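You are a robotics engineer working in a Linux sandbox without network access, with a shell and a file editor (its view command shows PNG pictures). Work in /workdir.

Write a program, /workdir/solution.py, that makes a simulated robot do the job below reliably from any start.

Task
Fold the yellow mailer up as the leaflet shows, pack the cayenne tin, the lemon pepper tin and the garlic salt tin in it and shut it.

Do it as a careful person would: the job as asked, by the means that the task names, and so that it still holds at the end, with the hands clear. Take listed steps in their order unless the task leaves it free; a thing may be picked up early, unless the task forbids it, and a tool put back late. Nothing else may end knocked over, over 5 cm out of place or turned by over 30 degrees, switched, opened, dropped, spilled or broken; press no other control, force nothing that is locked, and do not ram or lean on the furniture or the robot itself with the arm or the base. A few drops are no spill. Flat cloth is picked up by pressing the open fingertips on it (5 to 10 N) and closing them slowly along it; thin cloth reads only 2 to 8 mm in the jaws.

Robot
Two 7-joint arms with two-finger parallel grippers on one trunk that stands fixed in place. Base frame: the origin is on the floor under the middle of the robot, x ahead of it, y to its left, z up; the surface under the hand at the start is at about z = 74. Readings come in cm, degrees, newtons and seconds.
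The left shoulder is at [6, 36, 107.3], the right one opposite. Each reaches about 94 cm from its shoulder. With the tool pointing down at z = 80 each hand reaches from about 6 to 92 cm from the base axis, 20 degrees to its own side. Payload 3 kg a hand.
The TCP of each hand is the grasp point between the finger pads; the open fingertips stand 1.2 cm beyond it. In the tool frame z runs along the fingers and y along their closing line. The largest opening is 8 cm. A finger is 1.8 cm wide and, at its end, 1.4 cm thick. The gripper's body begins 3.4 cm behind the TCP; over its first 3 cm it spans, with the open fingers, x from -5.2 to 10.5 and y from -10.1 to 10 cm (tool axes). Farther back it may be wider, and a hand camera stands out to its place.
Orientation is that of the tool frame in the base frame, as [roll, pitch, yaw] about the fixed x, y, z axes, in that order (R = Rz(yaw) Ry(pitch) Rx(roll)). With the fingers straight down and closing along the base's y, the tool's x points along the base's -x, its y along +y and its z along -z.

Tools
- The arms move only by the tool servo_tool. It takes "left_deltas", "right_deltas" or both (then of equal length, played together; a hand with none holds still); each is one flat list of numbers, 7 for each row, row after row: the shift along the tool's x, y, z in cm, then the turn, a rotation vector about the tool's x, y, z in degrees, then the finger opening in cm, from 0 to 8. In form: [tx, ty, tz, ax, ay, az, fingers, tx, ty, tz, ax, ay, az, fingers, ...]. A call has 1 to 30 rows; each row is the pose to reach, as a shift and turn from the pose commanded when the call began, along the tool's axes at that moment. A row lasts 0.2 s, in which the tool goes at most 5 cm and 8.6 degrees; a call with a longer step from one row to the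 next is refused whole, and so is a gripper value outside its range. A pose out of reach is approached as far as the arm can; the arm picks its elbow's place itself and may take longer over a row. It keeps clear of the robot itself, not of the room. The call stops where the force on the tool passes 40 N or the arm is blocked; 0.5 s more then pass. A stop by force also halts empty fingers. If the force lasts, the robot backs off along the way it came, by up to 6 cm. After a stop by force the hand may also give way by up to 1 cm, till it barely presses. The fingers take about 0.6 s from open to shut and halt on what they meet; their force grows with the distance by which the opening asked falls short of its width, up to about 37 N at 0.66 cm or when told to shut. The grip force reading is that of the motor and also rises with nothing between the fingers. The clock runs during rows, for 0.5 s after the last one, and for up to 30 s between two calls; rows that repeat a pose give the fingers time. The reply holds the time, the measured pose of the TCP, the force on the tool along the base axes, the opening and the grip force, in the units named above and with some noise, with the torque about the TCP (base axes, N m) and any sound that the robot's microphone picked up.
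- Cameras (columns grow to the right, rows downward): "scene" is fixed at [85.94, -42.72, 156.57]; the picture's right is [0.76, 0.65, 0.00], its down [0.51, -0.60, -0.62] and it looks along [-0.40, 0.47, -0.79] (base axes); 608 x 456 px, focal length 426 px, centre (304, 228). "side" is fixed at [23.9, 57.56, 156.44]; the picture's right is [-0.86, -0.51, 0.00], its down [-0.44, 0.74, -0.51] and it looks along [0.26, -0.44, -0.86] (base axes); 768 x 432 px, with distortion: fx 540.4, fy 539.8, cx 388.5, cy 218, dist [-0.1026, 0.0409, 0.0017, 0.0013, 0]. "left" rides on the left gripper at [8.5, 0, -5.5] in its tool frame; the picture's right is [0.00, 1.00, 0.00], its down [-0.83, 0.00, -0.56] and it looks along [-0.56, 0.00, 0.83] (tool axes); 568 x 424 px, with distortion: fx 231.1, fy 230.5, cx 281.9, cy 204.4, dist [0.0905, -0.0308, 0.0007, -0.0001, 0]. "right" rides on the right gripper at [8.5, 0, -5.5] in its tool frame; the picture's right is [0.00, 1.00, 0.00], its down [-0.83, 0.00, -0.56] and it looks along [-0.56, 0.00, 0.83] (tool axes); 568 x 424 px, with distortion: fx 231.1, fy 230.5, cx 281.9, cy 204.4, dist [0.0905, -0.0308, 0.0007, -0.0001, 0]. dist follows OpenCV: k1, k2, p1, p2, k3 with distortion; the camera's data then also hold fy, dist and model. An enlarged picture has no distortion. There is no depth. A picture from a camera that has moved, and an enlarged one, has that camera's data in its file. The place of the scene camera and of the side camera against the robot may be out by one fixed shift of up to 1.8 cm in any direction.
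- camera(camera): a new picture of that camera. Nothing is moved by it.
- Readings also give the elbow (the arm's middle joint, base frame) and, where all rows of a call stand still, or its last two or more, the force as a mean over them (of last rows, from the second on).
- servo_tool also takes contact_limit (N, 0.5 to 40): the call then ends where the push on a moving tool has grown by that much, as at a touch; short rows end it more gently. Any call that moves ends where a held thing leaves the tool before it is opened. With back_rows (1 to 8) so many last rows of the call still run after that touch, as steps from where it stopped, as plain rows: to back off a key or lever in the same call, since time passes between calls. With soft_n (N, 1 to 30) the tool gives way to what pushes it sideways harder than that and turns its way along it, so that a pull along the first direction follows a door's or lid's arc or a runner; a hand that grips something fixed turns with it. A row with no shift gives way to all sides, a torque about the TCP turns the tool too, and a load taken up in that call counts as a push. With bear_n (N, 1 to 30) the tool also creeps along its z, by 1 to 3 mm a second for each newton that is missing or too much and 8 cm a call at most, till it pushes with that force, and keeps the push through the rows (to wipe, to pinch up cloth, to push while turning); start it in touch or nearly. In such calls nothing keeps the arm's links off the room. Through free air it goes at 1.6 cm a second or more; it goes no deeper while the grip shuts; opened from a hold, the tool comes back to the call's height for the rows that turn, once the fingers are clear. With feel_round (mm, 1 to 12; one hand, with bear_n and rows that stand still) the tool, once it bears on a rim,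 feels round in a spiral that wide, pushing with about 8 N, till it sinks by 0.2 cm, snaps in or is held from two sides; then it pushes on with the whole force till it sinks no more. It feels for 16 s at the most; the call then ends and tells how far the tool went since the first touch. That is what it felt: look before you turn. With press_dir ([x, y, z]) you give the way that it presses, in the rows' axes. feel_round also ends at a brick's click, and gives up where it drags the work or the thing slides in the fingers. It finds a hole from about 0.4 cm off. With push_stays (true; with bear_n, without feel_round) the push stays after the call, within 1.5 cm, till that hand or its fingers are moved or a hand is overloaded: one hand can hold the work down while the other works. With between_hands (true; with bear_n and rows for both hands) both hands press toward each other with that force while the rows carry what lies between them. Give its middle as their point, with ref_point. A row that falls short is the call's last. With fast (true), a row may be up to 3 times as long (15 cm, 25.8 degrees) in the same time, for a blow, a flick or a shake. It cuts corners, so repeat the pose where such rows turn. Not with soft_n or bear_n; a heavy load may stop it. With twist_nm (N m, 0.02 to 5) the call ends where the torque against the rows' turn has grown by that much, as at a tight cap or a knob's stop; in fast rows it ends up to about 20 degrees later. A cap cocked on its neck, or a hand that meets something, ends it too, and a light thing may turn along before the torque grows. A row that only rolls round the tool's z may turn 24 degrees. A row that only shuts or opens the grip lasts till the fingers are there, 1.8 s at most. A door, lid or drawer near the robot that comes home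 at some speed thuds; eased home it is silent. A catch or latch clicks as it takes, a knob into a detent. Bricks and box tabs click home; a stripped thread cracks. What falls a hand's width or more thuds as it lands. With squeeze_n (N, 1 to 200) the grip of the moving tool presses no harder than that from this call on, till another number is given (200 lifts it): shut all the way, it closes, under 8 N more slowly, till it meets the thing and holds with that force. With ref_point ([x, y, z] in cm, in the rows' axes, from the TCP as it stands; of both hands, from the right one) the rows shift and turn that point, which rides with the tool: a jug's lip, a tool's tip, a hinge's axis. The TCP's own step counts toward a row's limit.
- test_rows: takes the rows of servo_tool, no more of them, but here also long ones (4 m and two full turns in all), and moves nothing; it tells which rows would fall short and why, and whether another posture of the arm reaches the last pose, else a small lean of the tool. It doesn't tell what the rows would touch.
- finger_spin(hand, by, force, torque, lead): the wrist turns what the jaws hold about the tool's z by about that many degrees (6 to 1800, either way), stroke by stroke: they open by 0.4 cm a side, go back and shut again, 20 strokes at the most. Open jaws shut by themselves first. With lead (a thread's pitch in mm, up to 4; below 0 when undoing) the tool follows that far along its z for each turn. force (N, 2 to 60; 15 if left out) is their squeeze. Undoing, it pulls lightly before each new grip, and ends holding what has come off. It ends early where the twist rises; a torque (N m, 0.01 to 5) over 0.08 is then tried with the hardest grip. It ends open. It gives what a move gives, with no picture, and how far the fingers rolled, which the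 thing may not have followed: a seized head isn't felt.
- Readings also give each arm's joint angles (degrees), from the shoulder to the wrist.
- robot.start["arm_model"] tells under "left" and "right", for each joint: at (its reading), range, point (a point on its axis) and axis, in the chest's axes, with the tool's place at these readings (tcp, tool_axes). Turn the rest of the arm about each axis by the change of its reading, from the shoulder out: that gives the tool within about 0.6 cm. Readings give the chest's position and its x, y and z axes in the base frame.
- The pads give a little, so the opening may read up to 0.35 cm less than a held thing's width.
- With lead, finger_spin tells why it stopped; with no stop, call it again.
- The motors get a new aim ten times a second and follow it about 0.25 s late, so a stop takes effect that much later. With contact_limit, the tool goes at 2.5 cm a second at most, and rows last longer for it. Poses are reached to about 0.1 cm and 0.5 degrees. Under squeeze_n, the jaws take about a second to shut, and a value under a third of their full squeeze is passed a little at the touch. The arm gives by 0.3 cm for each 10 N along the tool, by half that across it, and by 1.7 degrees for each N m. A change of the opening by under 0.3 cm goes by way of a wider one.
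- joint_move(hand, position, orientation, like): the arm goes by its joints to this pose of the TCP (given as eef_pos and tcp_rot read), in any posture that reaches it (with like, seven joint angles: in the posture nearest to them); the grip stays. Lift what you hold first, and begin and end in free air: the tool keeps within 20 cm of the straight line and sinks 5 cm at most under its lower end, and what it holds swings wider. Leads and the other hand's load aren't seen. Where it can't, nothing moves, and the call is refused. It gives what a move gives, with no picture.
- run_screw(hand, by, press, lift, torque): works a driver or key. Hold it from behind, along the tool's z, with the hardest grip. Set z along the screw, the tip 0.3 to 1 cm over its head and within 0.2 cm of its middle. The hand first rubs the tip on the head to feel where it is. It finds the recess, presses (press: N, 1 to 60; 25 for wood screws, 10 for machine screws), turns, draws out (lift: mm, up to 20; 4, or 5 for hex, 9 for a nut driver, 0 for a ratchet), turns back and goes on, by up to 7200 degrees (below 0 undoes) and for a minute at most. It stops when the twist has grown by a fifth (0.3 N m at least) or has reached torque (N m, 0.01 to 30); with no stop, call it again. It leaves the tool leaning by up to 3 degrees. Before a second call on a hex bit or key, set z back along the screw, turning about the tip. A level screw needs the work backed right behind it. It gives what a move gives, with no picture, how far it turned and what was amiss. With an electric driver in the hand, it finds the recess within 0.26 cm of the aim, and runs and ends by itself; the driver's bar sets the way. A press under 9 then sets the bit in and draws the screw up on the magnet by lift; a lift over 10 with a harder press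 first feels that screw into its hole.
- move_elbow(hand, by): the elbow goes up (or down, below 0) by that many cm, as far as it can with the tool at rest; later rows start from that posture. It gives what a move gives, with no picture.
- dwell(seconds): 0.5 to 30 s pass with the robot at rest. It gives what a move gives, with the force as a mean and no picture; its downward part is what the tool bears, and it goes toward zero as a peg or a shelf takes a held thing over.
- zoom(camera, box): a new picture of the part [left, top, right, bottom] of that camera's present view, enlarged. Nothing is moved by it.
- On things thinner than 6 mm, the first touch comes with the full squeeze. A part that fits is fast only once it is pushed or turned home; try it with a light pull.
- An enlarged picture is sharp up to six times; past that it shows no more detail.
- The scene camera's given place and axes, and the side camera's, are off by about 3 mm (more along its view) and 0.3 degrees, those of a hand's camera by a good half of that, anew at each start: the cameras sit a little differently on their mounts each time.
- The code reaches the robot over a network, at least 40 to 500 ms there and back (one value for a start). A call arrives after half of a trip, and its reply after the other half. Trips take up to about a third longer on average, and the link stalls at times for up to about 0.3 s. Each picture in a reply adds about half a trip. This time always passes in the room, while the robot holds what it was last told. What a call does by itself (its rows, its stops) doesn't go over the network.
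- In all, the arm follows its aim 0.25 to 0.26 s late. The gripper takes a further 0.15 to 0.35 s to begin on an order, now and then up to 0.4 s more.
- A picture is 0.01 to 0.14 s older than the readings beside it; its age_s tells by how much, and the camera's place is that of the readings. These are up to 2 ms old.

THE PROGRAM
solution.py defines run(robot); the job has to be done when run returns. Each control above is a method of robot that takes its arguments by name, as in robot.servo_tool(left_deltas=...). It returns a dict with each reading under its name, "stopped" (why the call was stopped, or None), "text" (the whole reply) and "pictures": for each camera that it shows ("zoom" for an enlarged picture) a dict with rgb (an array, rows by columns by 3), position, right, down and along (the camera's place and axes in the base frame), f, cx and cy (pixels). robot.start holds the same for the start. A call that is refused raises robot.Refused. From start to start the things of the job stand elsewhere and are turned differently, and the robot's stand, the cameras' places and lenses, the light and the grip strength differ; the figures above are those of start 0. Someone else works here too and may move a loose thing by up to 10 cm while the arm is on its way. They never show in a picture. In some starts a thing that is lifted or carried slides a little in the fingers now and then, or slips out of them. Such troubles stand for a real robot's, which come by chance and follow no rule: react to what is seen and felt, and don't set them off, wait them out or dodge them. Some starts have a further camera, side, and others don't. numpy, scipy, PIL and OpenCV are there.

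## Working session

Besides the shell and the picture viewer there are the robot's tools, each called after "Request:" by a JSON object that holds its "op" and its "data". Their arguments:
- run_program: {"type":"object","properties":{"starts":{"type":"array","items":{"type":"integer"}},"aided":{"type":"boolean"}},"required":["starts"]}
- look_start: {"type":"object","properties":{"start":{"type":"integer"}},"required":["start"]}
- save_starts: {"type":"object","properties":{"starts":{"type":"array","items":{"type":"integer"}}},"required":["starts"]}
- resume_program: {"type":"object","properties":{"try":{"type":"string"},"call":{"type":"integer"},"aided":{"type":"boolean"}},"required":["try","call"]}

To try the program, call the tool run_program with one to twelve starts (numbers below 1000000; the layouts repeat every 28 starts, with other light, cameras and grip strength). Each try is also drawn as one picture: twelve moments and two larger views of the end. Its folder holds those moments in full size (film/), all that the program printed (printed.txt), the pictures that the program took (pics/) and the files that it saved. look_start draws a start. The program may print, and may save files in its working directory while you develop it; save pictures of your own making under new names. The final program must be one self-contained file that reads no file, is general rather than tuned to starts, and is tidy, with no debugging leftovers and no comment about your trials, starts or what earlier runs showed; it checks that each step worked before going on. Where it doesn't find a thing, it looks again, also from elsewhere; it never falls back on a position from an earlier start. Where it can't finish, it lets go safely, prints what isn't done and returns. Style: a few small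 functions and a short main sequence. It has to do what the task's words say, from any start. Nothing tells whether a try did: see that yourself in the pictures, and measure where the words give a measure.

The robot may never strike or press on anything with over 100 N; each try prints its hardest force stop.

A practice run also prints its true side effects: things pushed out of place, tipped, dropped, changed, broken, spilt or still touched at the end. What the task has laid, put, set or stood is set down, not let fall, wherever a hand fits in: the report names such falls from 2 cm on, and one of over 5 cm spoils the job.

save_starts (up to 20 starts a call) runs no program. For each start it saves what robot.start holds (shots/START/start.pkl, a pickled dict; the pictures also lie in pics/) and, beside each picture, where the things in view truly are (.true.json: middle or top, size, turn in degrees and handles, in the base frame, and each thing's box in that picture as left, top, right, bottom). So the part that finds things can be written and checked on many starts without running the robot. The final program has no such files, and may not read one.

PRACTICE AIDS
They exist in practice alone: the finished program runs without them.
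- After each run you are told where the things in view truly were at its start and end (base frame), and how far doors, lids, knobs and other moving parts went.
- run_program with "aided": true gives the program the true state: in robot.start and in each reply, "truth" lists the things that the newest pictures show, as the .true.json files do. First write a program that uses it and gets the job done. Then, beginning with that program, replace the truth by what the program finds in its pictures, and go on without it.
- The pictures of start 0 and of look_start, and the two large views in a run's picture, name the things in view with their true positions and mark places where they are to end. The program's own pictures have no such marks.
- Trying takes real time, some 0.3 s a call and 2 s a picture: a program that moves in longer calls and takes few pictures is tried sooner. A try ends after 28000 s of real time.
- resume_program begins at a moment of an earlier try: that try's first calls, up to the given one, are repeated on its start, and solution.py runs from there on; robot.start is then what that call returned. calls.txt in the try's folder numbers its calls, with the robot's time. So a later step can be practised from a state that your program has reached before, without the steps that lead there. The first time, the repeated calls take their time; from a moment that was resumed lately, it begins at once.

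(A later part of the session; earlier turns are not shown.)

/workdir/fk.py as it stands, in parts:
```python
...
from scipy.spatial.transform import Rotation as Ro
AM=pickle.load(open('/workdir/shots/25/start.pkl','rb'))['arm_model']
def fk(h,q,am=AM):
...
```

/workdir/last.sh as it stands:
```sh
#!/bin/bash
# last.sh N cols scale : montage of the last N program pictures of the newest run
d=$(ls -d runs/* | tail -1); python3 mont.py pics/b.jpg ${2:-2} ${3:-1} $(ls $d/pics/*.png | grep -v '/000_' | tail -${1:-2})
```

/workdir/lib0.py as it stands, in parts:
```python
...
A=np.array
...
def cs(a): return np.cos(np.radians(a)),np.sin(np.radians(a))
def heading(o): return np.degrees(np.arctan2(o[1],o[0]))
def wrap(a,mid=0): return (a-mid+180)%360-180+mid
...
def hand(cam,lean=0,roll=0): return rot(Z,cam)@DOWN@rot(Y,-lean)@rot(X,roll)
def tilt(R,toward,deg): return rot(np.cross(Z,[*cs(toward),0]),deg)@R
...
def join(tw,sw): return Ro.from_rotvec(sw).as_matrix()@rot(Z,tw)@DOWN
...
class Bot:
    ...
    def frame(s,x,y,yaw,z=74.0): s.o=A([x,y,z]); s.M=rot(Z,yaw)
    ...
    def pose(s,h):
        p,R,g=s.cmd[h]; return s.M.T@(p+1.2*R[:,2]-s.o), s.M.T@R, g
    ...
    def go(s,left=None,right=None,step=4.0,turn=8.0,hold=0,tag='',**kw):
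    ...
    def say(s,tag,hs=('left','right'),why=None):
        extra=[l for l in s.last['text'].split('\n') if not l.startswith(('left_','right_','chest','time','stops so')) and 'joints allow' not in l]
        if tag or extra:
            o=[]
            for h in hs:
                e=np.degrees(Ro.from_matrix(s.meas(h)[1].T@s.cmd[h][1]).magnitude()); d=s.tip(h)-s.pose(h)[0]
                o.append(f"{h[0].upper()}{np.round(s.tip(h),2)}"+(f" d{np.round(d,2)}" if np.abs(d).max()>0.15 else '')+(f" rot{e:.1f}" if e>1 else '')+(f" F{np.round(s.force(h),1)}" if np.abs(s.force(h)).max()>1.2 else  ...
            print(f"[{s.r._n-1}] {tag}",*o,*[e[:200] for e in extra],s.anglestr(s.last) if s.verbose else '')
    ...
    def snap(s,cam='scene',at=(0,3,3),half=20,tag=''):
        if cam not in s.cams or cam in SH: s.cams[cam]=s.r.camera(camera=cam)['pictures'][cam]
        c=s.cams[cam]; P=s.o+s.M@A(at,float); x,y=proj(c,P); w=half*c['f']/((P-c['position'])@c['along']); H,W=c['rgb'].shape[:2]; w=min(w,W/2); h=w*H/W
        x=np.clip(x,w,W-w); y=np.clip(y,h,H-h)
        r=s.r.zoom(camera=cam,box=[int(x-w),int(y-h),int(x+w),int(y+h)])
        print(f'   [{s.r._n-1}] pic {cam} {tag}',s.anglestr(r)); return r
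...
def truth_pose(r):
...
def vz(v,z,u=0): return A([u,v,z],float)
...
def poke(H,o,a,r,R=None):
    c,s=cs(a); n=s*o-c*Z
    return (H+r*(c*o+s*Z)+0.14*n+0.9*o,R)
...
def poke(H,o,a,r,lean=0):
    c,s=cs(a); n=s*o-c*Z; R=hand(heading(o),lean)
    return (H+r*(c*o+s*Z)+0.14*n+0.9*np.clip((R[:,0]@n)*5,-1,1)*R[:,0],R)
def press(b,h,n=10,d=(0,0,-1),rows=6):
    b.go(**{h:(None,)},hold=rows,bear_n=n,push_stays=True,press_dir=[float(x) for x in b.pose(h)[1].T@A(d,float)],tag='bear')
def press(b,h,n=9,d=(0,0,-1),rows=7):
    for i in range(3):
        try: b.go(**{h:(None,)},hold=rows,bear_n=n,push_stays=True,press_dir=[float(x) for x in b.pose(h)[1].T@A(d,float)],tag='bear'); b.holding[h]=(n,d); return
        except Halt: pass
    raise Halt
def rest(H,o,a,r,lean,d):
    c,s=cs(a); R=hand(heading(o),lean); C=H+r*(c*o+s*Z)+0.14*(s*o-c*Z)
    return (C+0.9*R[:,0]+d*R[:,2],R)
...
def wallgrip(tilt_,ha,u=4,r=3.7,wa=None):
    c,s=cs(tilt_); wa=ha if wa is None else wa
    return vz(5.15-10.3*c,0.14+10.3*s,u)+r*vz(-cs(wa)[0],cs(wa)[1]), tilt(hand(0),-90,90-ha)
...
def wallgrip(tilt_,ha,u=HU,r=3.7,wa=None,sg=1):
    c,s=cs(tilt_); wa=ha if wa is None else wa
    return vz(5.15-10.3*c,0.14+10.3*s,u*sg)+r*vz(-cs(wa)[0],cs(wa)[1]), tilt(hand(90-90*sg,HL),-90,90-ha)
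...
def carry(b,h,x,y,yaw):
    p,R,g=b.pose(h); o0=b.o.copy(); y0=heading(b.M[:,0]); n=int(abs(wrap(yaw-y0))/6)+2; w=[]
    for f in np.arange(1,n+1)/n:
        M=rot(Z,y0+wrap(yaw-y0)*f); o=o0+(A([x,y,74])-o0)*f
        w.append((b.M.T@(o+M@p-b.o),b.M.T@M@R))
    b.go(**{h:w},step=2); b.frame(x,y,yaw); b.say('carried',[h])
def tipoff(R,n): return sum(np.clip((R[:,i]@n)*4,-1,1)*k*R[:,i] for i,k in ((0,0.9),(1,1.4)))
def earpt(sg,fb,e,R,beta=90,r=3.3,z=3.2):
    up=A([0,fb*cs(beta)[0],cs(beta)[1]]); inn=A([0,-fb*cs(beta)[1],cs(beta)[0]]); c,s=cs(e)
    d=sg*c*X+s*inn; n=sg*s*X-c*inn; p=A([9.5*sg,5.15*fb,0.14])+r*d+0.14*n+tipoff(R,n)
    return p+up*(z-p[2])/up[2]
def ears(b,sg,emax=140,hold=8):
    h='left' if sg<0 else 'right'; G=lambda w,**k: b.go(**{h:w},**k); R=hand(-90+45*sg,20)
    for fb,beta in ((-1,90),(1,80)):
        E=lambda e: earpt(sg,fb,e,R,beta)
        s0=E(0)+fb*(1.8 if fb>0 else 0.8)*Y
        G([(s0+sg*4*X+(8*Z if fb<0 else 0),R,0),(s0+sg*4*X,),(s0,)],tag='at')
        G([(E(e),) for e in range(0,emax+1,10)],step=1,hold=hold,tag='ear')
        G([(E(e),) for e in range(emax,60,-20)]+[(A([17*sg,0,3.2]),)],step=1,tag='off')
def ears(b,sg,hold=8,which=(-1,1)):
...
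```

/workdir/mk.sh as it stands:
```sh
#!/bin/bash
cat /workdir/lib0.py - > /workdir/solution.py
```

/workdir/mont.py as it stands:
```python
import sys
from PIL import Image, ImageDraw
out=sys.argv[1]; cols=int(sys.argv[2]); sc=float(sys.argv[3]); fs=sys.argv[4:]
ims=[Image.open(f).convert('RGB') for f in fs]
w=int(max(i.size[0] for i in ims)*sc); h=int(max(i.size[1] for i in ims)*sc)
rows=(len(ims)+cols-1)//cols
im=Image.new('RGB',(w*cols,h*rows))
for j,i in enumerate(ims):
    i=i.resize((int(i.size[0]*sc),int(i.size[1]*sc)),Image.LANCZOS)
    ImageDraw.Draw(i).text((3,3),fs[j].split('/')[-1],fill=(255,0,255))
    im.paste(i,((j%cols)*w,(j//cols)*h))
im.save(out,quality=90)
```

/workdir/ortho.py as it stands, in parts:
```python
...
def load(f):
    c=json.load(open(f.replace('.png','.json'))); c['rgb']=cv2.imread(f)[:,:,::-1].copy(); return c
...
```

```bash
cd /workdir; cat >> lib0.py <<'E'
def side(b,sg,vw=-1.0):
    h,k=('left','right') if sg<0 else ('right','left'); G=lambda w,**kw: b.go(**{h:w},**kw); K=lambda w,**kw: b.go(**{k:w},**kw)
    o=sg*X; H=9.82*o+0.14*Z-2.0*Y; p0=b.pose(k)[0]; up=5 if sg<0 else 3.5
    G([(A([27*sg,-2.5,6]),hand(heading(o),30),0)])
    K((p0+vz(10.3*(1-cs(29)[0])*(sg<0),up),),step=1,tag='raised')
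    G([(A([25*sg,-2,1.4]),),(A([22.3*sg,-2,1.4]),)],step=1,tag='under')
    K((p0+0.2*Z,),step=0.6,tag='lowered'); press(b,k,9)
    G([rest(H,o,a,r,l,d) for a,r,l,d in ((16,12.3,32,1.8),(22,12.25,40,2.1),(30,12.2,47,2.2),(45,12.2,48,2.2))],step=1,tag='rest')
    G([poke(H,o,a,11,45) for a in (45,55,68)],step=1,tag='poke')
    def strad(P,n,rho,g,tw=1):
        R=tilt(hand(heading(o)-sg*tw*wrap(sg*(heading(o)+90))),heading(o),rho); c=cs(rho)[0]*o-cs(rho)[1]*Z
        if g==0: return (P+tipoff(R,n),R,0)
        return (P+(g/2+0.7+0.7*np.clip(4*(c@n),-1,1))*c,R,g)
    c,s=cs(70); n=s*o-c*Z; P=H+10.8*(c*o+s*Z)+0.14*n+1.0*Y
    G([strad(P,n,l,0,t) for t,l in ((0.33,40),(0.66,35),(1,30))],tag='turned')
    G([strad(P,n,30,g) for g in (1.5,3,4.5,6)],step=0.4,tag='opened')
    def hem(f,r=4.1):
        c,s=cs(f); n=c*o+s*Z; a=cs(f/2)
        return 9.82*o+6.06*Z+0.68*(-a[1]*o+a[0]*Z)+r*(-s*o+c*Z)+0.14*n+vw*Y,n
    G([strad(*hem(f),30,6) for f in (-10,0,20,40)],step=1,tag='hem40')
    G([strad(*hem(f),l,5.6) for f,l in ((60,30),(75,28),(90,25))],step=1,tag='hem90')
    w=[]
    for f in (105,120,135,148,160,170):
        P,n=hem(f); rho=(180-f)*0.28; g=(10.0-P@o)/cs(rho)[0]; w.append(strad(P,n,rho,g))
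    G(w,step=0.4,hold=2,tag='hem170')
    G((9.5*o+2.3*Z+vw*Y,hand(-90),0),step=0.3,hold=6,tag='shut',squeeze_n=15)
    for i in range(15):
        G((None,),hold=25,bear_n=28,squeeze_n=8,tag='palm')
        if 'click' in b.last['text']: break
    G((9.5*o+2.2*Z+vw*Y,),step=0.4,squeeze_n=200)
    G((None,None,3),hold=3,tag='open'); G((9.5*o+9*Z+vw*Y,),step=1,tag='up')
def handover(b,sg):
    h,k=('left','right') if sg<0 else ('right','left'); G=lambda w,**kw: b.go(**{h:w},**kw); K=lambda w,**kw: b.go(**{k:w},**kw)
    p,R=wallgrip(0,90,sg=sg)
    G([(A([14*sg,-5,12]),),(p-7*R[:,2],R,3),(p,)],step=2,tag='at wall'); G((None,None,0),hold=4,tag='shut')
    p,R,_=b.pose(k); K((p+0.05*Z,None,3),hold=3,tag='rel'); K([(p-7*R[:,2],),(A([-20*sg,-10,12]),)],step=2)
    press(b,h,8)
E
./mk.sh <<'E'
def job(b,robot):
    b.frame(*truth_pose(robot.start)); b.cmd['right'][2]=0
    handover(b,-1)
    ears(b,1)
    side(b,1)
    b.go(right=((25,0,14),)); b.snap('scene',(0,0,4),18)
E
```

```text
(no output)
```

Request:
{"op": "resume_program", "data": {"try": "063_start14", "call": 92, "aided": true}}

```text
start 14: the program ran to its end; ended at 398 s after 48 calls; force stops 1, the hardest at 44 N; side effects: fry mailer front is still touched; picture: runs/064_start14/film.png
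truly, at the start (base frame, cm): yellow mailer middle [52.2, 21.9, 74.1], turned -23.0 degrees; cayenne tin middle [47.2, -18.7, 75.6], turned -105.0 degrees; yellow mailer inside top [52.4, 22.3, 74.3], turned -23.0 degrees; lemon pepper tin middle [55.3, -21.3, 75.6], turned -110.0 degrees; garlic salt tin middle [63.4, -24.0, 75.6], turned -104.0 degrees; yellow mailer back wall middle [55.3, 29.4, 74.1], turned to -0.0 degrees (shut 90.0, open 0.0); yellow mailer right back ear middle [66.1, 24.7, 74.1], turned to 0.0 degrees (shut 90.0, open 0.0); yellow mailer right lid wing middle [68.4, 32.6, 74.1], turned to 0.0 degrees (shut 90.0, open 0.0); yellow mailer lid middle [58.4, 36.7, 74.1], turned to -0.0 degrees (shut 90.0, open 0.0); yellow mailer right outer wall middle [64.0, 17.0, 74.1], turned to -0.0 degrees (shut 90.0, open 0.0); yellow mailer right wall top middle [67.0, 15.7, 74.1], turned to -0.0 degrees (shut 90.0, open 0.0); yellow mailer tuck flap middle [61.3, 43.7, 74.1], turned to -0.0 degrees (shut 90.0, open 0.0); yellow mailer right inner wall middle [70.0, 14.5, 74.1], turned to -0.0 degrees (shut 90.0, open 0.0); yellow mailer left back ear middle [44.4, 33.8, 74.1], turned to 0.0 degrees (shut 90.0, open 0.0); yellow mailer left lid wing middle [48.4, 40.9, 74.1], turned to 0.0 degrees (shut 90.0, open 0.0); yellow mailer front wall middle [49.1, 14.5, 74.1], turned to 0.0 degrees (shut 90.0, open 0.0)
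truly, at the end (base frame, cm): yellow mailer middle [50.4, 24.4, 74.1], turned -89.0 degrees; cayenne tin middle [47.2, -18.7, 75.6], turned -105.0 degrees; lemon pepper tin middle [55.3, -21.3, 75.6], turned -110.0 degrees; garlic salt tin middle [63.4, -24.0, 75.6], turned -104.0 degrees; yellow mailer left front ear middle [47.4, 33.9, 77.0], turned to 89.4 degrees (shut 90.0, open 0.0); yellow mailer left inner wall middle [50.3, 33.5, 77.3], turned to 101.8 degrees (shut 90.0, open 0.0); yellow mailer left wall top middle [50.3, 33.9, 80.1], turned to 77.3 degrees (shut 90.0, open 0.0); yellow mailer left outer wall middle [50.3, 34.3, 77.1], turned to 89.6 degrees (shut 90.0, open 0.0); yellow mailer front wall middle [45.2, 24.3, 77.1], turned to 88.9 degrees (shut 90.0, open 0.0); yellow mailer left back ear middle [53.6, 34.0, 77.2], turned to 89.4 degrees (shut 90.0, open 0.0); yellow mailer back wall middle [56.0, 24.5, 77.1], turned to 82.0 degrees (shut 90.0, open 0.0); yellow mailer right wall top middle [50.6, 10.9, 79.1], turned to 49.3 degrees (shut 90.0, open 0.0); yellow mailer left lid wing middle [59.4, 35.4, 83.9], turned to 1.1 degrees (shut 90.0, open 0.0); yellow mailer lid middle [59.6, 24.5, 83.9], turned to -31.3 degrees (shut 90.0, open 0.0); yellow mailer right inner wall middle [50.6, 13.7, 80.3], turned to 61.2 degrees (shut 90.0, open 0.0); yellow mailer right front ear middle [47.6, 14.7, 77.0], turned to 85.3 degrees (shut 90.0, open 0.0)
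truly, parts that move: yellow mailer back wall turns from 90 (shut) to 0 (open) degrees: -0 at the start, -0 to 88.5 on the way, 82 at the end; yellow mailer right back ear turns from 90 (shut) to 0 (open) degrees: 0 at the start, -59.3 to 0 on the way, -31.9 at the end; yellow mailer right lid wing turns from 90 (shut) to 0 (open) degrees: 0 at the start, -4.1 to 142.2 on the way, 77.6 at the end; yellow mailer lid turns from 90 (shut) to 0 (open) degrees: -0 at the start, -32.2 to -0 on the way, -31.3 at the end; yellow mailer right outer wall turns from 90 (shut) to 0 (open) degrees: -0 at the start, -0 to 89.3 on the way, 51.3 at the end; yellow mailer right wall top turns from 90 (shut) to 0 (open) degrees: -0 at the start, -0 to 49.3 on the way, 49.3 at the end; yellow mailer tuck flap turns from 90 (shut) to 0 (open) degrees: -0 at the start, -0 to -0 on the way, -0 at the end; yellow mailer right inner wall turns from 90 (shut) to 0 (open) degrees: -0 at the start, -0 to 99.7 on the way, 61.2 at the end
24.6,-88.8 rlwg=87
[12] e100 R[10.66  2.79  2.61] F[1.8 0.7 0.4] rlwg=109
[13] ear R[6.64 2.27 2.63] F[ 1.1 -0.2  1.8] M=50.4,24.7,-88.3 bw=88 lbe=89 rlwg=142
[14] off R[16.98 -0.    3.13] M=50.3,24.5,-89.2 bw=82
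[16] raised L[-6.51 -5.27  6.89] g0.26 M=50.1,24.5,-89.1 tilt8 fw=82 lfe=89 liw=102
[17] under R[22.34 -1.94  1.28] F[ 1.5  0.1 -0.4] M=50.0,24.5,-89.2 tilt9 lfe=90 row=1
[18] lowered L[-6.46 -5.06  4.06] F[0.4 0.2 2.4] g0.25 M=50.3,24.4,-89.4 tilt2 fw=88 lbe=90 lfe=89 riw=3 row=6
[19] bear L[-6.45 -5.06  3.75] F[ 1.7 -1.   6.5] g0.25 M=50.4,24.4,-89.1 fw=89 lfe=90 riw=4 row=7
[20] rest R[17.56 -1.92  6.59] F[ 1.5 -0.   1. ] M=50.4,24.6,-88.8 lfe=89 rbe=-17 riw=13 row=27
[21] poke R[14.74 -1.97  9.57] F[ 1.3 -0.2 -1.2] M=50.4,24.5,-88.8 lfe=90 rbe=-21 rfe=86 riw=11 rlwg=78 row=50
[22] turned R[14.88 -0.95  9.5 ] M=50.5,24.6,-88.5 lfe=89 rbe=-22 riw=9 row=55
[23] opened R[17.52 -0.96  8.  ] F[ 1.4 -0.1 -0.9] M=50.4,24.5,-89.1 lfe=90 rbe=-23 riw=8 row=57
[24] hem40 R[10.9  -1.    7.71] F[ 1.5 -0.3  1.2] lfe=89 rbe=-35 rfe=88 riw=14 row=80
[25] hem90 R[ 7.87 -1.02  5.6 ] F[1.9 0.7 1.4] M=50.4,24.5,-89.2 rbe=-39 rfe=89 riw=12 row=82
[26] hem170 R[ 8.91 -1.    2.34] d[-0.24 -0.    0.28] F[-3.4 -2.5  5.9] g1.93 M=50.4,24.4,-89.2 lfe=90 rbe=-56 riw=76 row=89
[27] shut R[ 9.27 -1.06  2.44] d[-0.23 -0.06  0.14] F[-3.3 -2.4  3.5] g1.59 M=50.4,24.3,-89.3 rbe=-57 riw=93
[28] palm R[ 9.16 -0.79  1.71] F[ 2.  -2.6 27.9] g1.59 M=50.4,24.4,-89.2 lfe=89 rbe=-56 riw=97
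[29] palm R[ 9.15 -0.77  1.71] F[ 0.8 -2.4 26.9] g1.59 
[30] palm R[ 9.14 -0.77  1.71] F[ 1.4 -2.6 27. ] g1.59 M=50.4,24.4,-89.1
[31] palm R[ 9.13 -0.75  1.71] F[ 2.2 -4.1 28.9] g1.59 
[32] palm R[ 9.12 -0.75  1.71] F[ 1.8 -3.  29. ] g1.59 rbe=-55
[33] palm R[ 9.13 -0.76  1.71] F[ 0.8 -2.7 26.2] g1.59 
[34] palm R[ 9.12 -0.75  1.71] F[-2.  -0.4 26.1] g1.59 rbe=-56
[35] palm R[ 9.12 -0.75  1.71] F[-0.3 -0.5 27.6] g1.58 
[36] palm R[ 9.12 -0.75  1.71] F[ 0.7 -1.3 27.7] g1.58 
[37] palm R[ 9.13 -0.75  1.71] F[-0.8 -0.4 25.3] g1.58 
[38] palm R[ 9.13 -0.75  1.71] F[ 0.4 -0.9 28.2] g1.58 
[39] palm R[ 9.13 -0.75  1.71] F[ 0.3 -0.5 27. ] g1.58 
[40] palm R[ 9.13 -0.75  1.71] F[-1.3  0.6 25.7] g1.58 
[41] palm R[ 9.13 -0.75  1.71] F[ 0.8 -1.1 27.5] g1.58 
[42] palm R[ 9.13 -0.75  1.71] F[ 0.4 -1.  27.9] g1.58 
[44] open R[ 9.4  -0.83  1.82] M=50.5,24.5,-89.2 lbe=89 lwt=77 rbe=-57 riw=98
[45] up R[ 9.94 -1.19  7.83] d[ 0.25 -0.11 -0.67] M=50.4,24.4,-89.1 rbe=-32 rfe=85 riw=61 row=51
   [48] pic scene  l=-31
```

```bash
cd /workdir; head -16 runs/064_start14/printed.txt | cut -c1-220; ./last.sh 1 1 1
```

```text
[1] at wall L[-6.41 -5.2   3.76] M=50.1,24.3,-89.9 bw=83 fw=89 lbe=89 lfe=89 liw=101 low=90 lwt=78 rbe=-7 row=1
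[2] shut L[-6.4  -5.21  3.76] g0.28 M=50.1,24.3,-89.8 lfe=90
[3] rel R[ 6.48 -5.23  3.62] M=50.2,24.4,-89.4 lfe=89
[5] bear L[-6.45 -5.14  3.76] F[ 1.7 -2.2  7.2] g0.27 M=50.3,24.4,-89.5 bw=82 fw=90 l=-27 lfe=90 llwg=1
[6] at R[12.56 -7.79  3.35] M=50.3,24.5,-89.4 fw=89
[7] ear R[ 8.46 -1.62  3.26] F[3.1 2.3 3.2] M=50.3,24.8,-89.4 lfe=89 rfe=154
[8] off R[16.93 -0.06  3.15] M=50.3,24.5,-89.1 lfe=90 rfe=84
[9] at R[14.39  9.58  3.31] d[0.49 0.41 0.11] rot1.5 F[8.8 2.9 1.8] M=50.8,25.3,-84.5 lbe=90 rlwg=-4 row=0
[10] e60 R[13.1   2.63  2.8 ] F[1.6 1.4 0.4] M=50.3,24.6,-89.1 rfe=83 rlwg=61
[11] e80 R[11.77  2.54  2.64] F[ 1.5  0.9 -0.9] M=50.3,24.6,-88.8 rlwg=87
[12] e100 R[10.66  2.79  2.61] F[1.8 0.7 0.4] rlwg=109
[13] ear R[6.64 2.27 2.63] F[ 1.1 -0.2  1.8] M=50.4,24.7,-88.3 bw=88 lbe=89 rlwg=142
[14] off R[16.98 -0.    3.13] M=50.3,24.5,-89.2 bw=82
[16] raised L[-6.51 -5.27  6.89] g0.26 M=50.1,24.5,-89.1 tilt8 fw=82 lfe=89 liw=102
[17] under R[22.34 -1.94  1.28] F[ 1.5  0.1 -0.4] M=50.0,24.5,-89.2 tilt9 lfe=90 row=1
[18] lowered L[-6.46 -5.06  4.06] F[0.4 0.2 2.4] g0.25 M=50.3,24.4,-89.4 tilt2 fw=88 lbe=90 lfe=89 riw=3 row=6
```

View /workdir/pics/b.jpg

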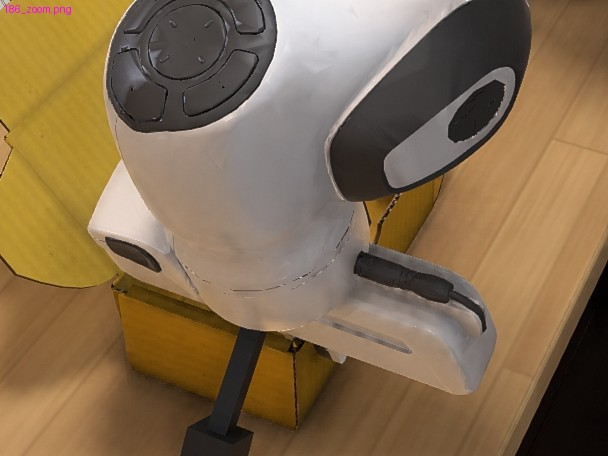

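View /workdir/runs/064_start14/film.png

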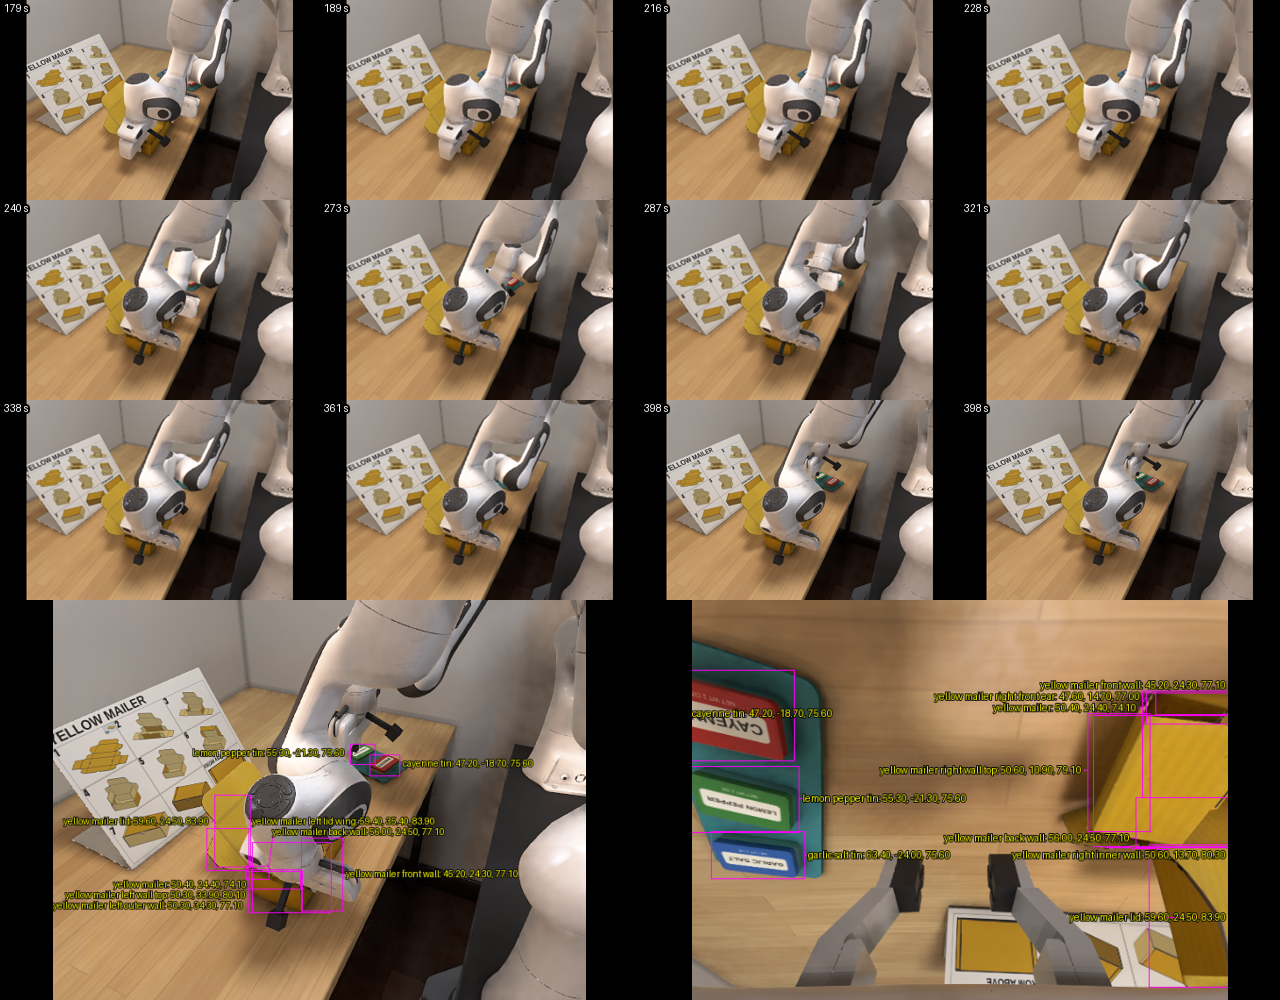

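```bash
cd /workdir; cat >> lib0.py <<'E'
def ears(b,sg,hold=2,which=(-1,1)):
    h='left' if sg<0 else 'right'; G=lambda w,**k: b.go(**{h:w},**k)
    for fb,beta,emax,ln in ((-1,90,132,20),(1,84,150,30)):
        if fb not in which: continue
        R=hand(-90+45*sg,ln)
        E=lambda e: earpt(sg,fb,e,R,beta,r=3.3 if fb<0 else np.interp(e,[50,110],[3.9,2.9]),z=3.2 if fb<0 else np.interp(e,[30,90],[3.0,2.6]))
        s0=E(0)+fb*(1.6 if fb>0 and sg<0 else 0.8)*Y
        G([(s0+sg*4*X+(8*Z if fb<0 else 0),R,0),(s0+sg*4*X,),(s0,)],tag='at')
        G([(E(e),) for e in np.linspace(0,emax,16)],step=1,hold=hold,tag='ear')
        G([(E(e),) for e in range(emax,60,-20)]+[(A([17*sg,0,3.2]),)],step=1,tag='off')
E
./mk.sh <<'E'
def job(b,robot):
    b.frame(*truth_pose(robot.start)); b.cmd['left'][2]=0; b.cmd['right'][2]=0
    ears(b,1,which=(1,))
    side(b,1)
    b.go(right=((25,0,14),)); b.snap('scene',(0,0,4),18)
E
sed -i 's/for i in range(15):/for i in range(10):/' lib0.py solution.py
```

```text
(no output)
```

Request:
{"op": "resume_program", "data": {"try": "064_start14", "call": 100, "aided": true}}

```text
start 14: the program ran to its end; ended at 272 s after 6 calls; force stops 0; side effects: fry mailer front is still touched; picture: runs/065_start14/film.png
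truly, at the start (base frame, cm): yellow mailer middle [52.2, 21.9, 74.1], turned -23.0 degrees; cayenne tin middle [47.2, -18.7, 75.6], turned -105.0 degrees; yellow mailer inside top [52.4, 22.3, 74.3], turned -23.0 degrees; lemon pepper tin middle [55.3, -21.3, 75.6], turned -110.0 degrees; garlic salt tin middle [63.4, -24.0, 75.6], turned -104.0 degrees; yellow mailer back wall middle [55.3, 29.4, 74.1], turned to -0.0 degrees (shut 90.0, open 0.0); yellow mailer right back ear middle [66.1, 24.7, 74.1], turned to 0.0 degrees (shut 90.0, open 0.0); yellow mailer right lid wing middle [68.4, 32.6, 74.1], turned to 0.0 degrees (shut 90.0, open 0.0); yellow mailer lid middle [58.4, 36.7, 74.1], turned to -0.0 degrees (shut 90.0, open 0.0); yellow mailer right outer wall middle [64.0, 17.0, 74.1], turned to -0.0 degrees (shut 90.0, open 0.0); yellow mailer right wall top middle [67.0, 15.7, 74.1], turned to -0.0 degrees (shut 90.0, open 0.0); yellow mailer tuck flap middle [61.3, 43.7, 74.1], turned to -0.0 degrees (shut 90.0, open 0.0); yellow mailer right inner wall middle [70.0, 14.5, 74.1], turned to -0.0 degrees (shut 90.0, open 0.0); yellow mailer left back ear middle [44.4, 33.8, 74.1], turned to 0.0 degrees (shut 90.0, open 0.0); yellow mailer left lid wing middle [48.4, 40.9, 74.1], turned to 0.0 degrees (shut 90.0, open 0.0); yellow mailer front wall middle [49.1, 14.5, 74.1], turned to 0.0 degrees (shut 90.0, open 0.0)
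truly, at the end (base frame, cm): yellow mailer middle [50.3, 24.5, 74.2], turned -89.0 degrees; cayenne tin middle [47.2, -18.7, 75.6], turned -105.0 degrees; yellow mailer inside top [50.7, 24.5, 74.3], turned -89.0 degrees; lemon pepper tin middle [55.3, -21.3, 75.6], turned -110.0 degrees; garlic salt tin middle [63.4, -24.0, 75.6], turned -104.0 degrees; yellow mailer left front ear middle [47.3, 33.9, 77.0], turned to 89.5 degrees (shut 90.0, open 0.0); yellow mailer left inner wall middle [50.2, 33.6, 77.3], turned to 101.2 degrees (shut 90.0, open 0.0); yellow mailer left wall top middle [50.2, 34.0, 80.1], turned to 78.0 degrees (shut 90.0, open 0.0); yellow mailer left outer wall middle [50.2, 34.3, 77.1], turned to 89.6 degrees (shut 90.0, open 0.0); yellow mailer front wall middle [45.1, 24.4, 77.1], turned to 89.1 degrees (shut 90.0, open 0.0); yellow mailer left back ear middle [53.4, 34.0, 77.2], turned to 89.4 degrees (shut 90.0, open 0.0); yellow mailer right inner wall middle [50.6, 5.2, 74.3], turned to -0.0 degrees (shut 90.0, open 0.0); yellow mailer back wall middle [55.8, 24.5, 77.1], turned to 83.4 degrees (shut 90.0, open 0.0); yellow mailer right wall top middle [50.5, 8.4, 74.2], turned to -0.0 degrees (shut 90.0, open 0.0); yellow mailer left lid wing middle [58.9, 35.4, 84.1], turned to 1.3 degrees (shut 90.0, open 0.0); yellow mailer right outer wall middle [50.5, 11.7, 74.2], turned to 0.5 degrees (shut 90.0, open 0.0)
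truly, parts that move: yellow mailer back wall turns from 90 (shut) to 0 (open) degrees: -0 at the start, -0 to 84.4 on the way, 83.4 at the end; yellow mailer right back ear turns from 90 (shut) to 0 (open) degrees: 0 at the start, -7 to 146.8 on the way, 76.9 at the end; yellow mailer right lid wing turns from 90 (shut) to 0 (open) degrees: 0 at the start, -1.4 to 0 on the way, -1.4 at the end; yellow mailer lid turns from 90 (shut) to 0 (open) degrees: -0 at the start, -28.2 to -0 on the way, -28.2 at the end; yellow mailer right outer wall turns from 90 (shut) to 0 (open) degrees: -0 at the start, -0 to 0.6 on the way, 0.5 at the end; yellow mailer right wall top turns from 90 (shut) to 0 (open) degrees: -0 at the start, -0 to -0 on the way, -0 at the end; yellow mailer tuck flap turns from 90 (shut) to 0 (open) degrees: -0 at the start, -0 to -0 on the way, -0 at the end; yellow mailer right inner wall turns from 90 (shut) to 0 (open) degrees: -0 at the start, -0 to -0 on the way, -0 at the end
[1] at R[14.19  7.99  3.05] d[0.35 0.1  0.05] F[ 5.   1.2 -0.2] M=50.5,24.8,-88.0 fw=89 lbe=89 lfe=90 liw=101 low=90 lwt=78 rbe=-3 rfe=84 rlwg=-1
[2] ear R[6.54 2.35 2.74] F[1.6 0.5 2.9] M=50.3,24.6,-88.8 bw=84 rbe=147
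[3] off R[16.98 -0.03  3.33] M=50.3,24.5,-89.1 rbe=77
[4]  R[26.75 -2.43  6.08] q[-30  49  52 134 -51   9 -31] the right forearm leant on something, up to 20 N stopped in row 9 (right hand): the arm was blocked (forearm on something outside); the commanded pose is now the measured one M=50.3,24.5,-89.2 bw=83 l=-28 llwg=1
HALT
   [6] pic scene  M=50.3,24.4,-89.2
```

```bash
cd /workdir; python3 - <<'E'
s=open('lib0.py').read()
s=s.replace("""+(' q%s'%np.round(s.last[h+'_joint angles']).astype(int) if s.joints or why else ''))""","""+(' q%s'%np.round(s.last[h+'_joint angles']).astype(int) if s.joints or why else '')+(' ELB%.0f'%s.last['right_elbow'][1] if h=='right' and s.last['right_elbow'][1]<-40 else ''))""")
s=s.replace("s0=E(0)+fb*(1.6 if fb>0 and sg<0 else 0.8)*Y","s0=E(0)+fb*((1.9 if sg<0 else 1.4) if fb>0 else 0.8)*Y")
open('lib0.py','w').write(s)
import pickle
st=pickle.load(open('shots/14/start.pkl','rb')); print(st['arm_model']['right']['range'],st['arm_model']['left']['range'])
E
./mk.sh <<'E'
def job(b,robot):
    b.frame(*truth_pose(robot.start)); b.cmd['left'][2]=0; b.cmd['right'][2]=0
    b.joints=True
    b.go(right=(A([22,-3,10]),hand(-30,10)),tag='up')
    p,R,g=b.pose('left'); b.go(left=(p+0.1*Z,)); carry(b,'left',51,33,-90); press(b,'left',8)
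    b.frame(*truth_pose(b.last))
    side(b,1)
    b.go(right=((25,0,14),)); b.snap('scene',(0,0,4),18)
E
```

```text
[[-164.0, 164.0], [-99.0, 99.0], [-164.0, 164.0], [6.0, 174.0], [-164.0, 164.0], [-33.0, 179.0], [-209.0, 119.0]] [[-164.0, 164.0], [-99.0, 99.0], [-164.0, 164.0], [6.0, 174.0], [-164.0, 164.0], [-33.0, 179.0], [-209.0, 119.0]]
```

Request:
{"op": "resume_program", "data": {"try": "065_start14", "call": 103, "aided": true}}

```text
start 14: the program ran to its end; ended at 318 s after 24 calls; force stops 0; side effects: fry mailer front is still touched; picture: runs/066_start14/film.png
truly, at the start (base frame, cm): yellow mailer middle [52.2, 21.9, 74.1], turned -23.0 degrees; cayenne tin middle [47.2, -18.7, 75.6], turned -105.0 degrees; yellow mailer inside top [52.4, 22.3, 74.3], turned -23.0 degrees; lemon pepper tin middle [55.3, -21.3, 75.6], turned -110.0 degrees; garlic salt tin middle [63.4, -24.0, 75.6], turned -104.0 degrees; yellow mailer back wall middle [55.3, 29.4, 74.1], turned to -0.0 degrees (shut 90.0, open 0.0); yellow mailer right back ear middle [66.1, 24.7, 74.1], turned to 0.0 degrees (shut 90.0, open 0.0); yellow mailer right lid wing middle [68.4, 32.6, 74.1], turned to 0.0 degrees (shut 90.0, open 0.0); yellow mailer lid middle [58.4, 36.7, 74.1], turned to -0.0 degrees (shut 90.0, open 0.0); yellow mailer right outer wall middle [64.0, 17.0, 74.1], turned to -0.0 degrees (shut 90.0, open 0.0); yellow mailer right wall top middle [67.0, 15.7, 74.1], turned to -0.0 degrees (shut 90.0, open 0.0); yellow mailer tuck flap middle [61.3, 43.7, 74.1], turned to -0.0 degrees (shut 90.0, open 0.0); yellow mailer right inner wall middle [70.0, 14.5, 74.1], turned to -0.0 degrees (shut 90.0, open 0.0); yellow mailer left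 back ear middle [44.4, 33.8, 74.1], turned to 0.0 degrees (shut 90.0, open 0.0); yellow mailer left lid wing middle [48.4, 40.9, 74.1], turned to 0.0 degrees (shut 90.0, open 0.0); yellow mailer front wall middle [49.1, 14.5, 74.1], turned to 0.0 degrees (shut 90.0, open 0.0)
truly, at the end (base frame, cm): yellow mailer middle [51.2, 33.0, 74.2], turned -90.0 degrees; cayenne tin middle [47.2, -18.7, 75.6], turned -105.0 degrees; yellow mailer inside top [51.6, 33.0, 74.3], turned -90.0 degrees; lemon pepper tin middle [55.3, -21.3, 75.6], turned -110.0 degrees; garlic salt tin middle [63.4, -24.0, 75.6], turned -104.0 degrees; yellow mailer left inner wall middle [51.2, 42.1, 77.3], turned to 102.2 degrees (shut 90.0, open 0.0); yellow mailer left wall top middle [51.2, 42.5, 80.1], turned to 76.9 degrees (shut 90.0, open 0.0); yellow mailer left outer wall middle [51.2, 42.8, 77.1], turned to 89.6 degrees (shut 90.0, open 0.0); yellow mailer front wall middle [46.0, 33.0, 77.1], turned to 89.1 degrees (shut 90.0, open 0.0); yellow mailer left back ear middle [54.5, 42.5, 77.2], turned to 89.4 degrees (shut 90.0, open 0.0); yellow mailer back wall middle [56.7, 33.0, 77.1], turned to 83.6 degrees (shut 90.0, open 0.0); yellow mailer left lid wing middle [59.9, 43.8, 84.2], turned to 1.2 degrees (shut 90.0, open 0.0); yellow mailer lid middle [59.8, 32.9, 84.1], turned to -28.1 degrees (shut 90.0, open 0.0); yellow mailer right front ear middle [48.2, 23.5, 77.0], turned to 89.4 degrees (shut 90.0, open 0.0); yellow mailer right inner wall middle [51.1, 23.9, 77.3], turned to 94.7 degrees (shut 90.0, open 0.0); yellow mailer right wall top middle [51.1, 23.5, 80.1], turned to 84.6 degrees (shut 90.0, open 0.0)
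truly, parts that move: yellow mailer back wall turns from 90 (shut) to 0 (open) degrees: -0 at the start, -0 to 83.9 on the way, 83.6 at the end; yellow mailer right back ear turns from 90 (shut) to 0 (open) degrees: 0 at the start, -7 to 145.9 on the way, 89.4 at the end; yellow mailer right lid wing turns from 90 (shut) to 0 (open) degrees: 0 at the start, -1.5 to 0 on the way, -1.4 at the end; yellow mailer lid turns from 90 (shut) to 0 (open) degrees: -0 at the start, -28.1 to -0 on the way, -28.1 at the end; yellow mailer right outer wall turns from 90 (shut) to 0 (open) degrees: -0 at the start, -0 to 90.4 on the way, 89.5 at the end; yellow mailer right wall top turns from 90 (shut) to 0 (open) degrees: -0 at the start, -0 to 88.2 on the way, 84.6 at the end; yellow mailer tuck flap turns from 90 (shut) to 0 (open) degrees: -0 at the start, -0 to -0 on the way, -0 at the end; yellow mailer right inner wall turns from 90 (shut) to 0 (open) degrees: -0 at the start, -0 to 102.1 on the way, 94.7 at the end
[1] up R[22.15 -2.97  9.88] q[  8  25  31 130 -24  21  -3] M=50.3,24.5,-88.9 bw=83 fw=89 lbe=89 liw=101 llwg=1 low=90 lwt=78 rfe=84
[3] carried L[-6.42 -5.24  3.75] F[2.4 0.9 3.8] g0.27 q[  26   20  -32  146   63   37 -154] M=50.9,33.0,-90.7 l=-28
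[4] bear L[-6.45 -5.21  3.75] F[ 0.8 -2.3 10.1] g0.27 q[  26   20  -32  146   62   37 -153] M=50.9,33.0,-90.5 fw=90
[6] raised L[-6.45 -5.38  6.93] g0.28 q[  28   12  -36  149   54   37 -146] M=50.7,33.1,-90.5 tilt8 fw=82
[7] under R[22.47 -1.84  1.37] d[ 0.17  0.16 -0.03] F[ 3.1  0.1 -0.8] q[  2  53  37 118 -30   3 -35] M=50.7,33.2,-90.3 tilt8 rbe=76 row=1
[8] lowered L[-6.49 -5.1   3.99] F[-2.  -1.6  1.2] g0.27 q[  25   19  -32  146   61   37 -153] M=50.9,33.0,-91.0 tilt1 fw=88 liw=102 lwt=77 riw=4 row=7 rwt=5
[9] bear L[-6.43 -5.05  3.75] F[-0.5 -1.   4.4] g0.27 q[  25   19  -31  146   62   37 -153] M=50.9,33.0,-90.9 fw=90 riw=5
[10] rest R[17.58 -1.86  6.61] q[ -7  63  49 117 -33  -6 -41] M=51.1,33.1,-90.2 riw=8 row=37 rwt=12
[11] poke R[14.71 -1.98  9.6 ] q[ -3  58  50 114 -31  -1 -37] M=51.1,33.1,-90.3 fw=89 rbe=83 rfe=87 rlwg=-1 row=58 rwt=13
[12] turned R[14.79 -0.93  9.55] q[ 21  41  31 110  11  12  31] M=51.2,33.1,-90.3 rbe=84 riw=6 row=62 rwt=11
[13] opened R[17.5  -1.    8.03] q[ 16  42  33 114  12   9  28] M=51.1,33.1,-90.3 row=63 rwt=10
[14] hem40 R[10.91 -1.06  7.77] F[1.3 0.4 0.9] q[ 27  46  27 102  10  13  34] rbe=90 rfe=90 riw=15 row=90 rwt=22
[15] hem90 R[ 7.88 -1.1   5.63] F[ 0.5 -1.4  2.2] q[37 51 19 93  7 19 40] riw=12 rwt=72
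[16] hem170 R[ 9.05 -0.98  2.31] d[-0.09  0.02  0.25] F[-4.2 -0.1  5.1] g1.92 q[50 56  4 77 -2 44 55] M=51.2,33.0,-90.0 bw=84 rbe=89 rfe=89 riw=76 row=89 rwt=88
[17] shut R[ 9.47 -1.05  2.42] F[-1.5 -0.9  3.6] g1.32 q[52 57  3 75 -3 48 56] M=51.2,32.9,-90.3 rbe=90 rfe=90 riw=102 row=90 rwt=71
[18] palm R[ 9.5  -0.74  1.63] F[ 7.9 -5.7 28.1] g0.91 q[52 58  3 74 -4 48 56] heard: click M=51.2,33.0,-90.0 riw=96 rwt=84
[20] open R[ 9.51 -0.79  1.65] q[52 58  3 74 -3 48 56] rbe=89 rfe=89 riw=95 rwt=85
[21] up R[ 9.52 -1.29  7.92] d[ 0.01 -0.17 -0.62] q[52 51  3 77 -3 52 56] M=51.2,33.0,-90.3
   [24] pic scene  M=51.2,33.0,-90.1
```

```bash
cd /workdir; cat > clear.py <<'E'
from lib0 import *
def grid(poly,h=0.35):
    P=A(poly,float); pts=[a+(b-a)*t for a,b in zip(P,np.roll(P,-1,0)) for t in np.arange(0,1,h/np.linalg.norm(b-a))]
    lo,hi=P.min(0),P.max(0)
    pts+=[A([x,y]) for x in np.arange(lo[0],hi[0],0.8) for y in np.arange(lo[1],hi[1],0.8) if cv2.pointPolygonTest(P.astype('f4'),(x,y),False)>0]
    return A(pts)
rect=lambda a,b,c,d:[(a,c),(b,c),(b,d),(a,d)]
GW=grid([(0,.29),(.88,.44),(1.78,.94),(3.58,2.44),(4.98,4.24),(4.98,7.54),(0,9.34)]); GL=grid(rect(-8.72,8.72,0,9.96)); GT=grid(rect(-8.3,8.3,0,5.28)); GB=grid(rect(-9.55,9.55,0,5.91)); GH=grid(rect(-5.2,5.2,0,6.2))
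def lidframe(bw,l):
    O=vz(5.15,0.14)+5.91*vz(*cs(bw)); c,s=cs(bw+l); return O,vz(c,s),vz(-s,c)
def panels(bw=83,l=-28,wl=0,wr=0,t=0,fw=90):
    O,S,N=lidframe(bw,l); o={}
    o['lid']=O+GL[:,:1]*X+GL[:,1:]*S
    o['tuck']=O+9.96*S+GT[:,:1]*X+GT[:,1:]*(cs(t)[0]*S+cs(t)[1]*N)
    for n,sg,w in (('wl',-1,wl),('wr',1,wr)): o[n]=O+8.72*sg*X+GW[:,1:]*S+GW[:,:1]*(cs(w)[0]*sg*X+cs(w)[1]*N)
    o['back']=vz(5.15,0.14)+GB[:,:1]*X+GB[:,1:]*vz(*cs(bw)); o['front']=vz(-5.15,0.14)+GB[:,:1]*X+GB[:,1:]*vz(-cs(fw)[0],cs(fw)[1])
    o['hems']=np.vstack([u*X+GH[:,:1]*Y+GH[:,1:]*Z for u in (-9.82,-9.14,9.14,9.82)])
    return o
def boxes(g):
    B={}
    for s in (-1,1):
        B['f%+d'%s]=((0,s*(g/2+.7),.95),(.9,.7,.95)); B['k%+d'%s]=((0,s*(g/2+1.2),2.6),(.95,.75,.7)); B['b%+d'%s]=((0,s*(g/2+1.7),3.95),(1.05,.9,.65))
    B.update(palm=((0,0,5.8),(2.2,10.2,1.2)),body=((0,0,9.1),(3.1,10.2,2.1)),block=((-2.6,0,9.6),(2.6,2,2.3)),wrist=((0,0,18),(4.2,4.2,7)),cam=((8.9,0,7.3),(1.8,1.6,1.8)),arm=((5.5,0,10),(3,0.8,2)))
    return B
def dist(P,tip,R,g):
    Q=(P-A(tip))@R*[1,1,-1]; o={}
    for n,(c,h) in boxes(g).items():
        q=np.abs(Q-c)-h; o[n]=(np.linalg.norm(np.maximum(q,0),axis=1)+np.minimum(q.max(1),0)).min()-0.14
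    n=min(o,key=o.get); return o[n],n
def report(pose,lim=1.0,**k):
    return ' '.join('%s:%s%.1f'%(n,w,d) for n,P in panels(**k).items() for d,w in [dist(P,*pose)] if d<lim)
def sweep(path,name,w=0,lim=0.8,**k):
    out=[]
    for i,(a,b) in enumerate(zip(path,path[1:])):
        for f in np.linspace(0,1,12)[1:]:
            pose=(A(a[0])+(A(b[0])-A(a[0]))*f,Ro.from_rotvec(f*Ro.from_matrix(b[1]@a[1].T).as_rotvec()).as_matrix()@a[1],a[2]+(b[2]-a[2])*f)
            key='tuck' if name=='t' else name
            while w<180 and dist(panels(**k,**{name:w})[key],*pose)[0]<0: w+=2
        out.append('%d w=%d %s'%(i+1,w,report(pose,lim,**k,**{name:w})))
    return out
E
python3 - <<'E'
from clear import *
for l0 in (-28,-42):
  O,S,N=lidframe(83,l0)
  for hd,ln in ((-45,30),(-20,40),(0,42)):
    R=hand(hd,ln); P=lambda u,s,n:(O+u*X+s*S+n*N,R,0)
    path=[P(17,3.5,-2),P(13.9,3.5,-2),P(13.5,3.8,1),P(12.3,4,3),P(10,4.3,4.2),P(7.5,4.5,3.6),P(6,4.5,2.2),P(5.5,4.5,1.2)]
    print(l0,hd,ln,report(path[0],bw=83,l=l0),'|',report(path[1],bw=83,l=l0))
    for dl in (0,20): print('   ',' | '.join(sweep(path[1:],'wr',bw=83+dl*0.35,l=l0+dl*0.65,lim=0.5)))
E
```

```text
-28 -45 30  | wr:k+1-0.3
    1 w=78  | 2 w=78  | 3 w=94 wr:f+10.0 | 4 w=126 wr:f+10.1 | 5 w=152 wr:f-10.1 | 6 w=174 lid:f-10.2 wr:f-10.0
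    1 w=110  | 2 w=110  | 3 w=110 wr:f+10.4 | 4 w=180 lid:f-1-0.2 wr:f-1-0.1 | 5 w=180 lid:f-1-0.6 tuck:palm-0.3 wr:f-1-0.7 | 6 w=180 lid:palm-1.2 tuck:palm-1.0 wr:f+1-0.7
-28 -20 40  | wr:f+1-0.1
    1 w=36 wr:f+10.1 | 2 w=60 wr:f+10.0 | 3 w=88 wr:f+10.1 | 4 w=120 wr:f-10.1 | 5 w=160 wr:f-10.1 | 6 w=180 lid:f-1-0.1 tuck:palm0.2 wr:f-1-0.0
    1 w=20 wr:k+10.1 | 2 w=46 wr:k+10.1 | 3 w=84 wr:f+10.0 | 4 w=180 lid:f-1-0.1 wr:f-1-0.1 | 5 w=180 lid:b-1-0.8 tuck:palm-0.4 wr:b-1-0.7 | 6 w=180 lid:palm-1.3 tuck:palm-0.9 wr:palm-1.1
-28 0 42  | wr:f+10.3
    1 w=30 wr:f+10.0 | 2 w=56 wr:f+10.1 | 3 w=86 wr:f+10.1 | 4 w=124 wr:f-10.0 | 5 w=164 lid:palm0.3 tuck:palm-0.7 wr:f-10.1 | 6 w=180 lid:palm-0.5 tuck:palm-1.1 wr:f-1-0.2
    1 w=10 wr:f+10.1 | 2 w=38 wr:f+10.1 | 3 w=82 wr:f+10.0 | 4 w=180 lid:k-1-0.4 wr:k-1-0.4 | 5 w=180 lid:palm-0.9 tuck:palm-0.7 wr:palm-0.4 | 6 w=180 lid:palm-1.3 tuck:block-1.0 wr:palm-1.2
-42 -45 30  | wr:f+1-0.4
    1 w=48 wr:k+10.1 | 2 w=64 wr:f+10.0 | 3 w=96 wr:f+10.1 | 4 w=126 wr:f+10.1 | 5 w=150 wr:f+10.1 | 6 w=170 lid:f-10.4 wr:f-10.1
    1 w=104  | 2 w=104  | 3 w=104 wr:f+10.2 | 4 w=176 lid:f-10.1 wr:f-10.0 | 5 w=180 lid:f-1-0.6 tuck:palm0.5 wr:f-1-0.6 | 6 w=180 lid:k-1-0.7 tuck:palm-0.4 wr:f+1-0.7
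-42 -20 40  | wr:f+10.2
    1 w=34 wr:f+10.1 | 2 w=60 wr:f+10.1 | 3 w=88 wr:f+10.0 | 4 w=118 wr:f+10.0 | 5 w=154 wr:f-10.1 | 6 w=180 lid:f-10.0 wr:f-10.0
    1 w=24 wr:k+10.1 | 2 w=50 wr:k+10.2 | 3 w=88 wr:f+10.0 | 4 w=180 lid:f-1-0.1 wr:f-1-0.1 | 5 w=180 lid:f-1-0.6 tuck:palm-0.0 wr:f-1-0.7 | 6 w=180 lid:palm-0.9 tuck:palm-0.7 wr:f+1-0.7
-42 0 42  | wr:f+10.4
    1 w=28 wr:f+10.1 | 2 w=54 wr:f+10.0 | 3 w=86 wr:f+10.1 | 4 w=118 wr:f-10.0 | 5 w=160 tuck:palm-0.7 wr:f-10.0 | 6 w=180 lid:f-10.1 tuck:palm-1.1 wr:f-1-0.1
    1 w=14 wr:f+10.1 | 2 w=40 wr:f+10.0 | 3 w=82 wr:f+10.1 | 4 w=180 lid:f-1-0.2 wr:f-1-0.1 | 5 w=180 lid:b-1-0.7 tuck:palm-0.7 wr:b-1-0.7 | 6 w=180 lid:palm-1.3 tuck:palm-1.1 wr:palm-0.9
```

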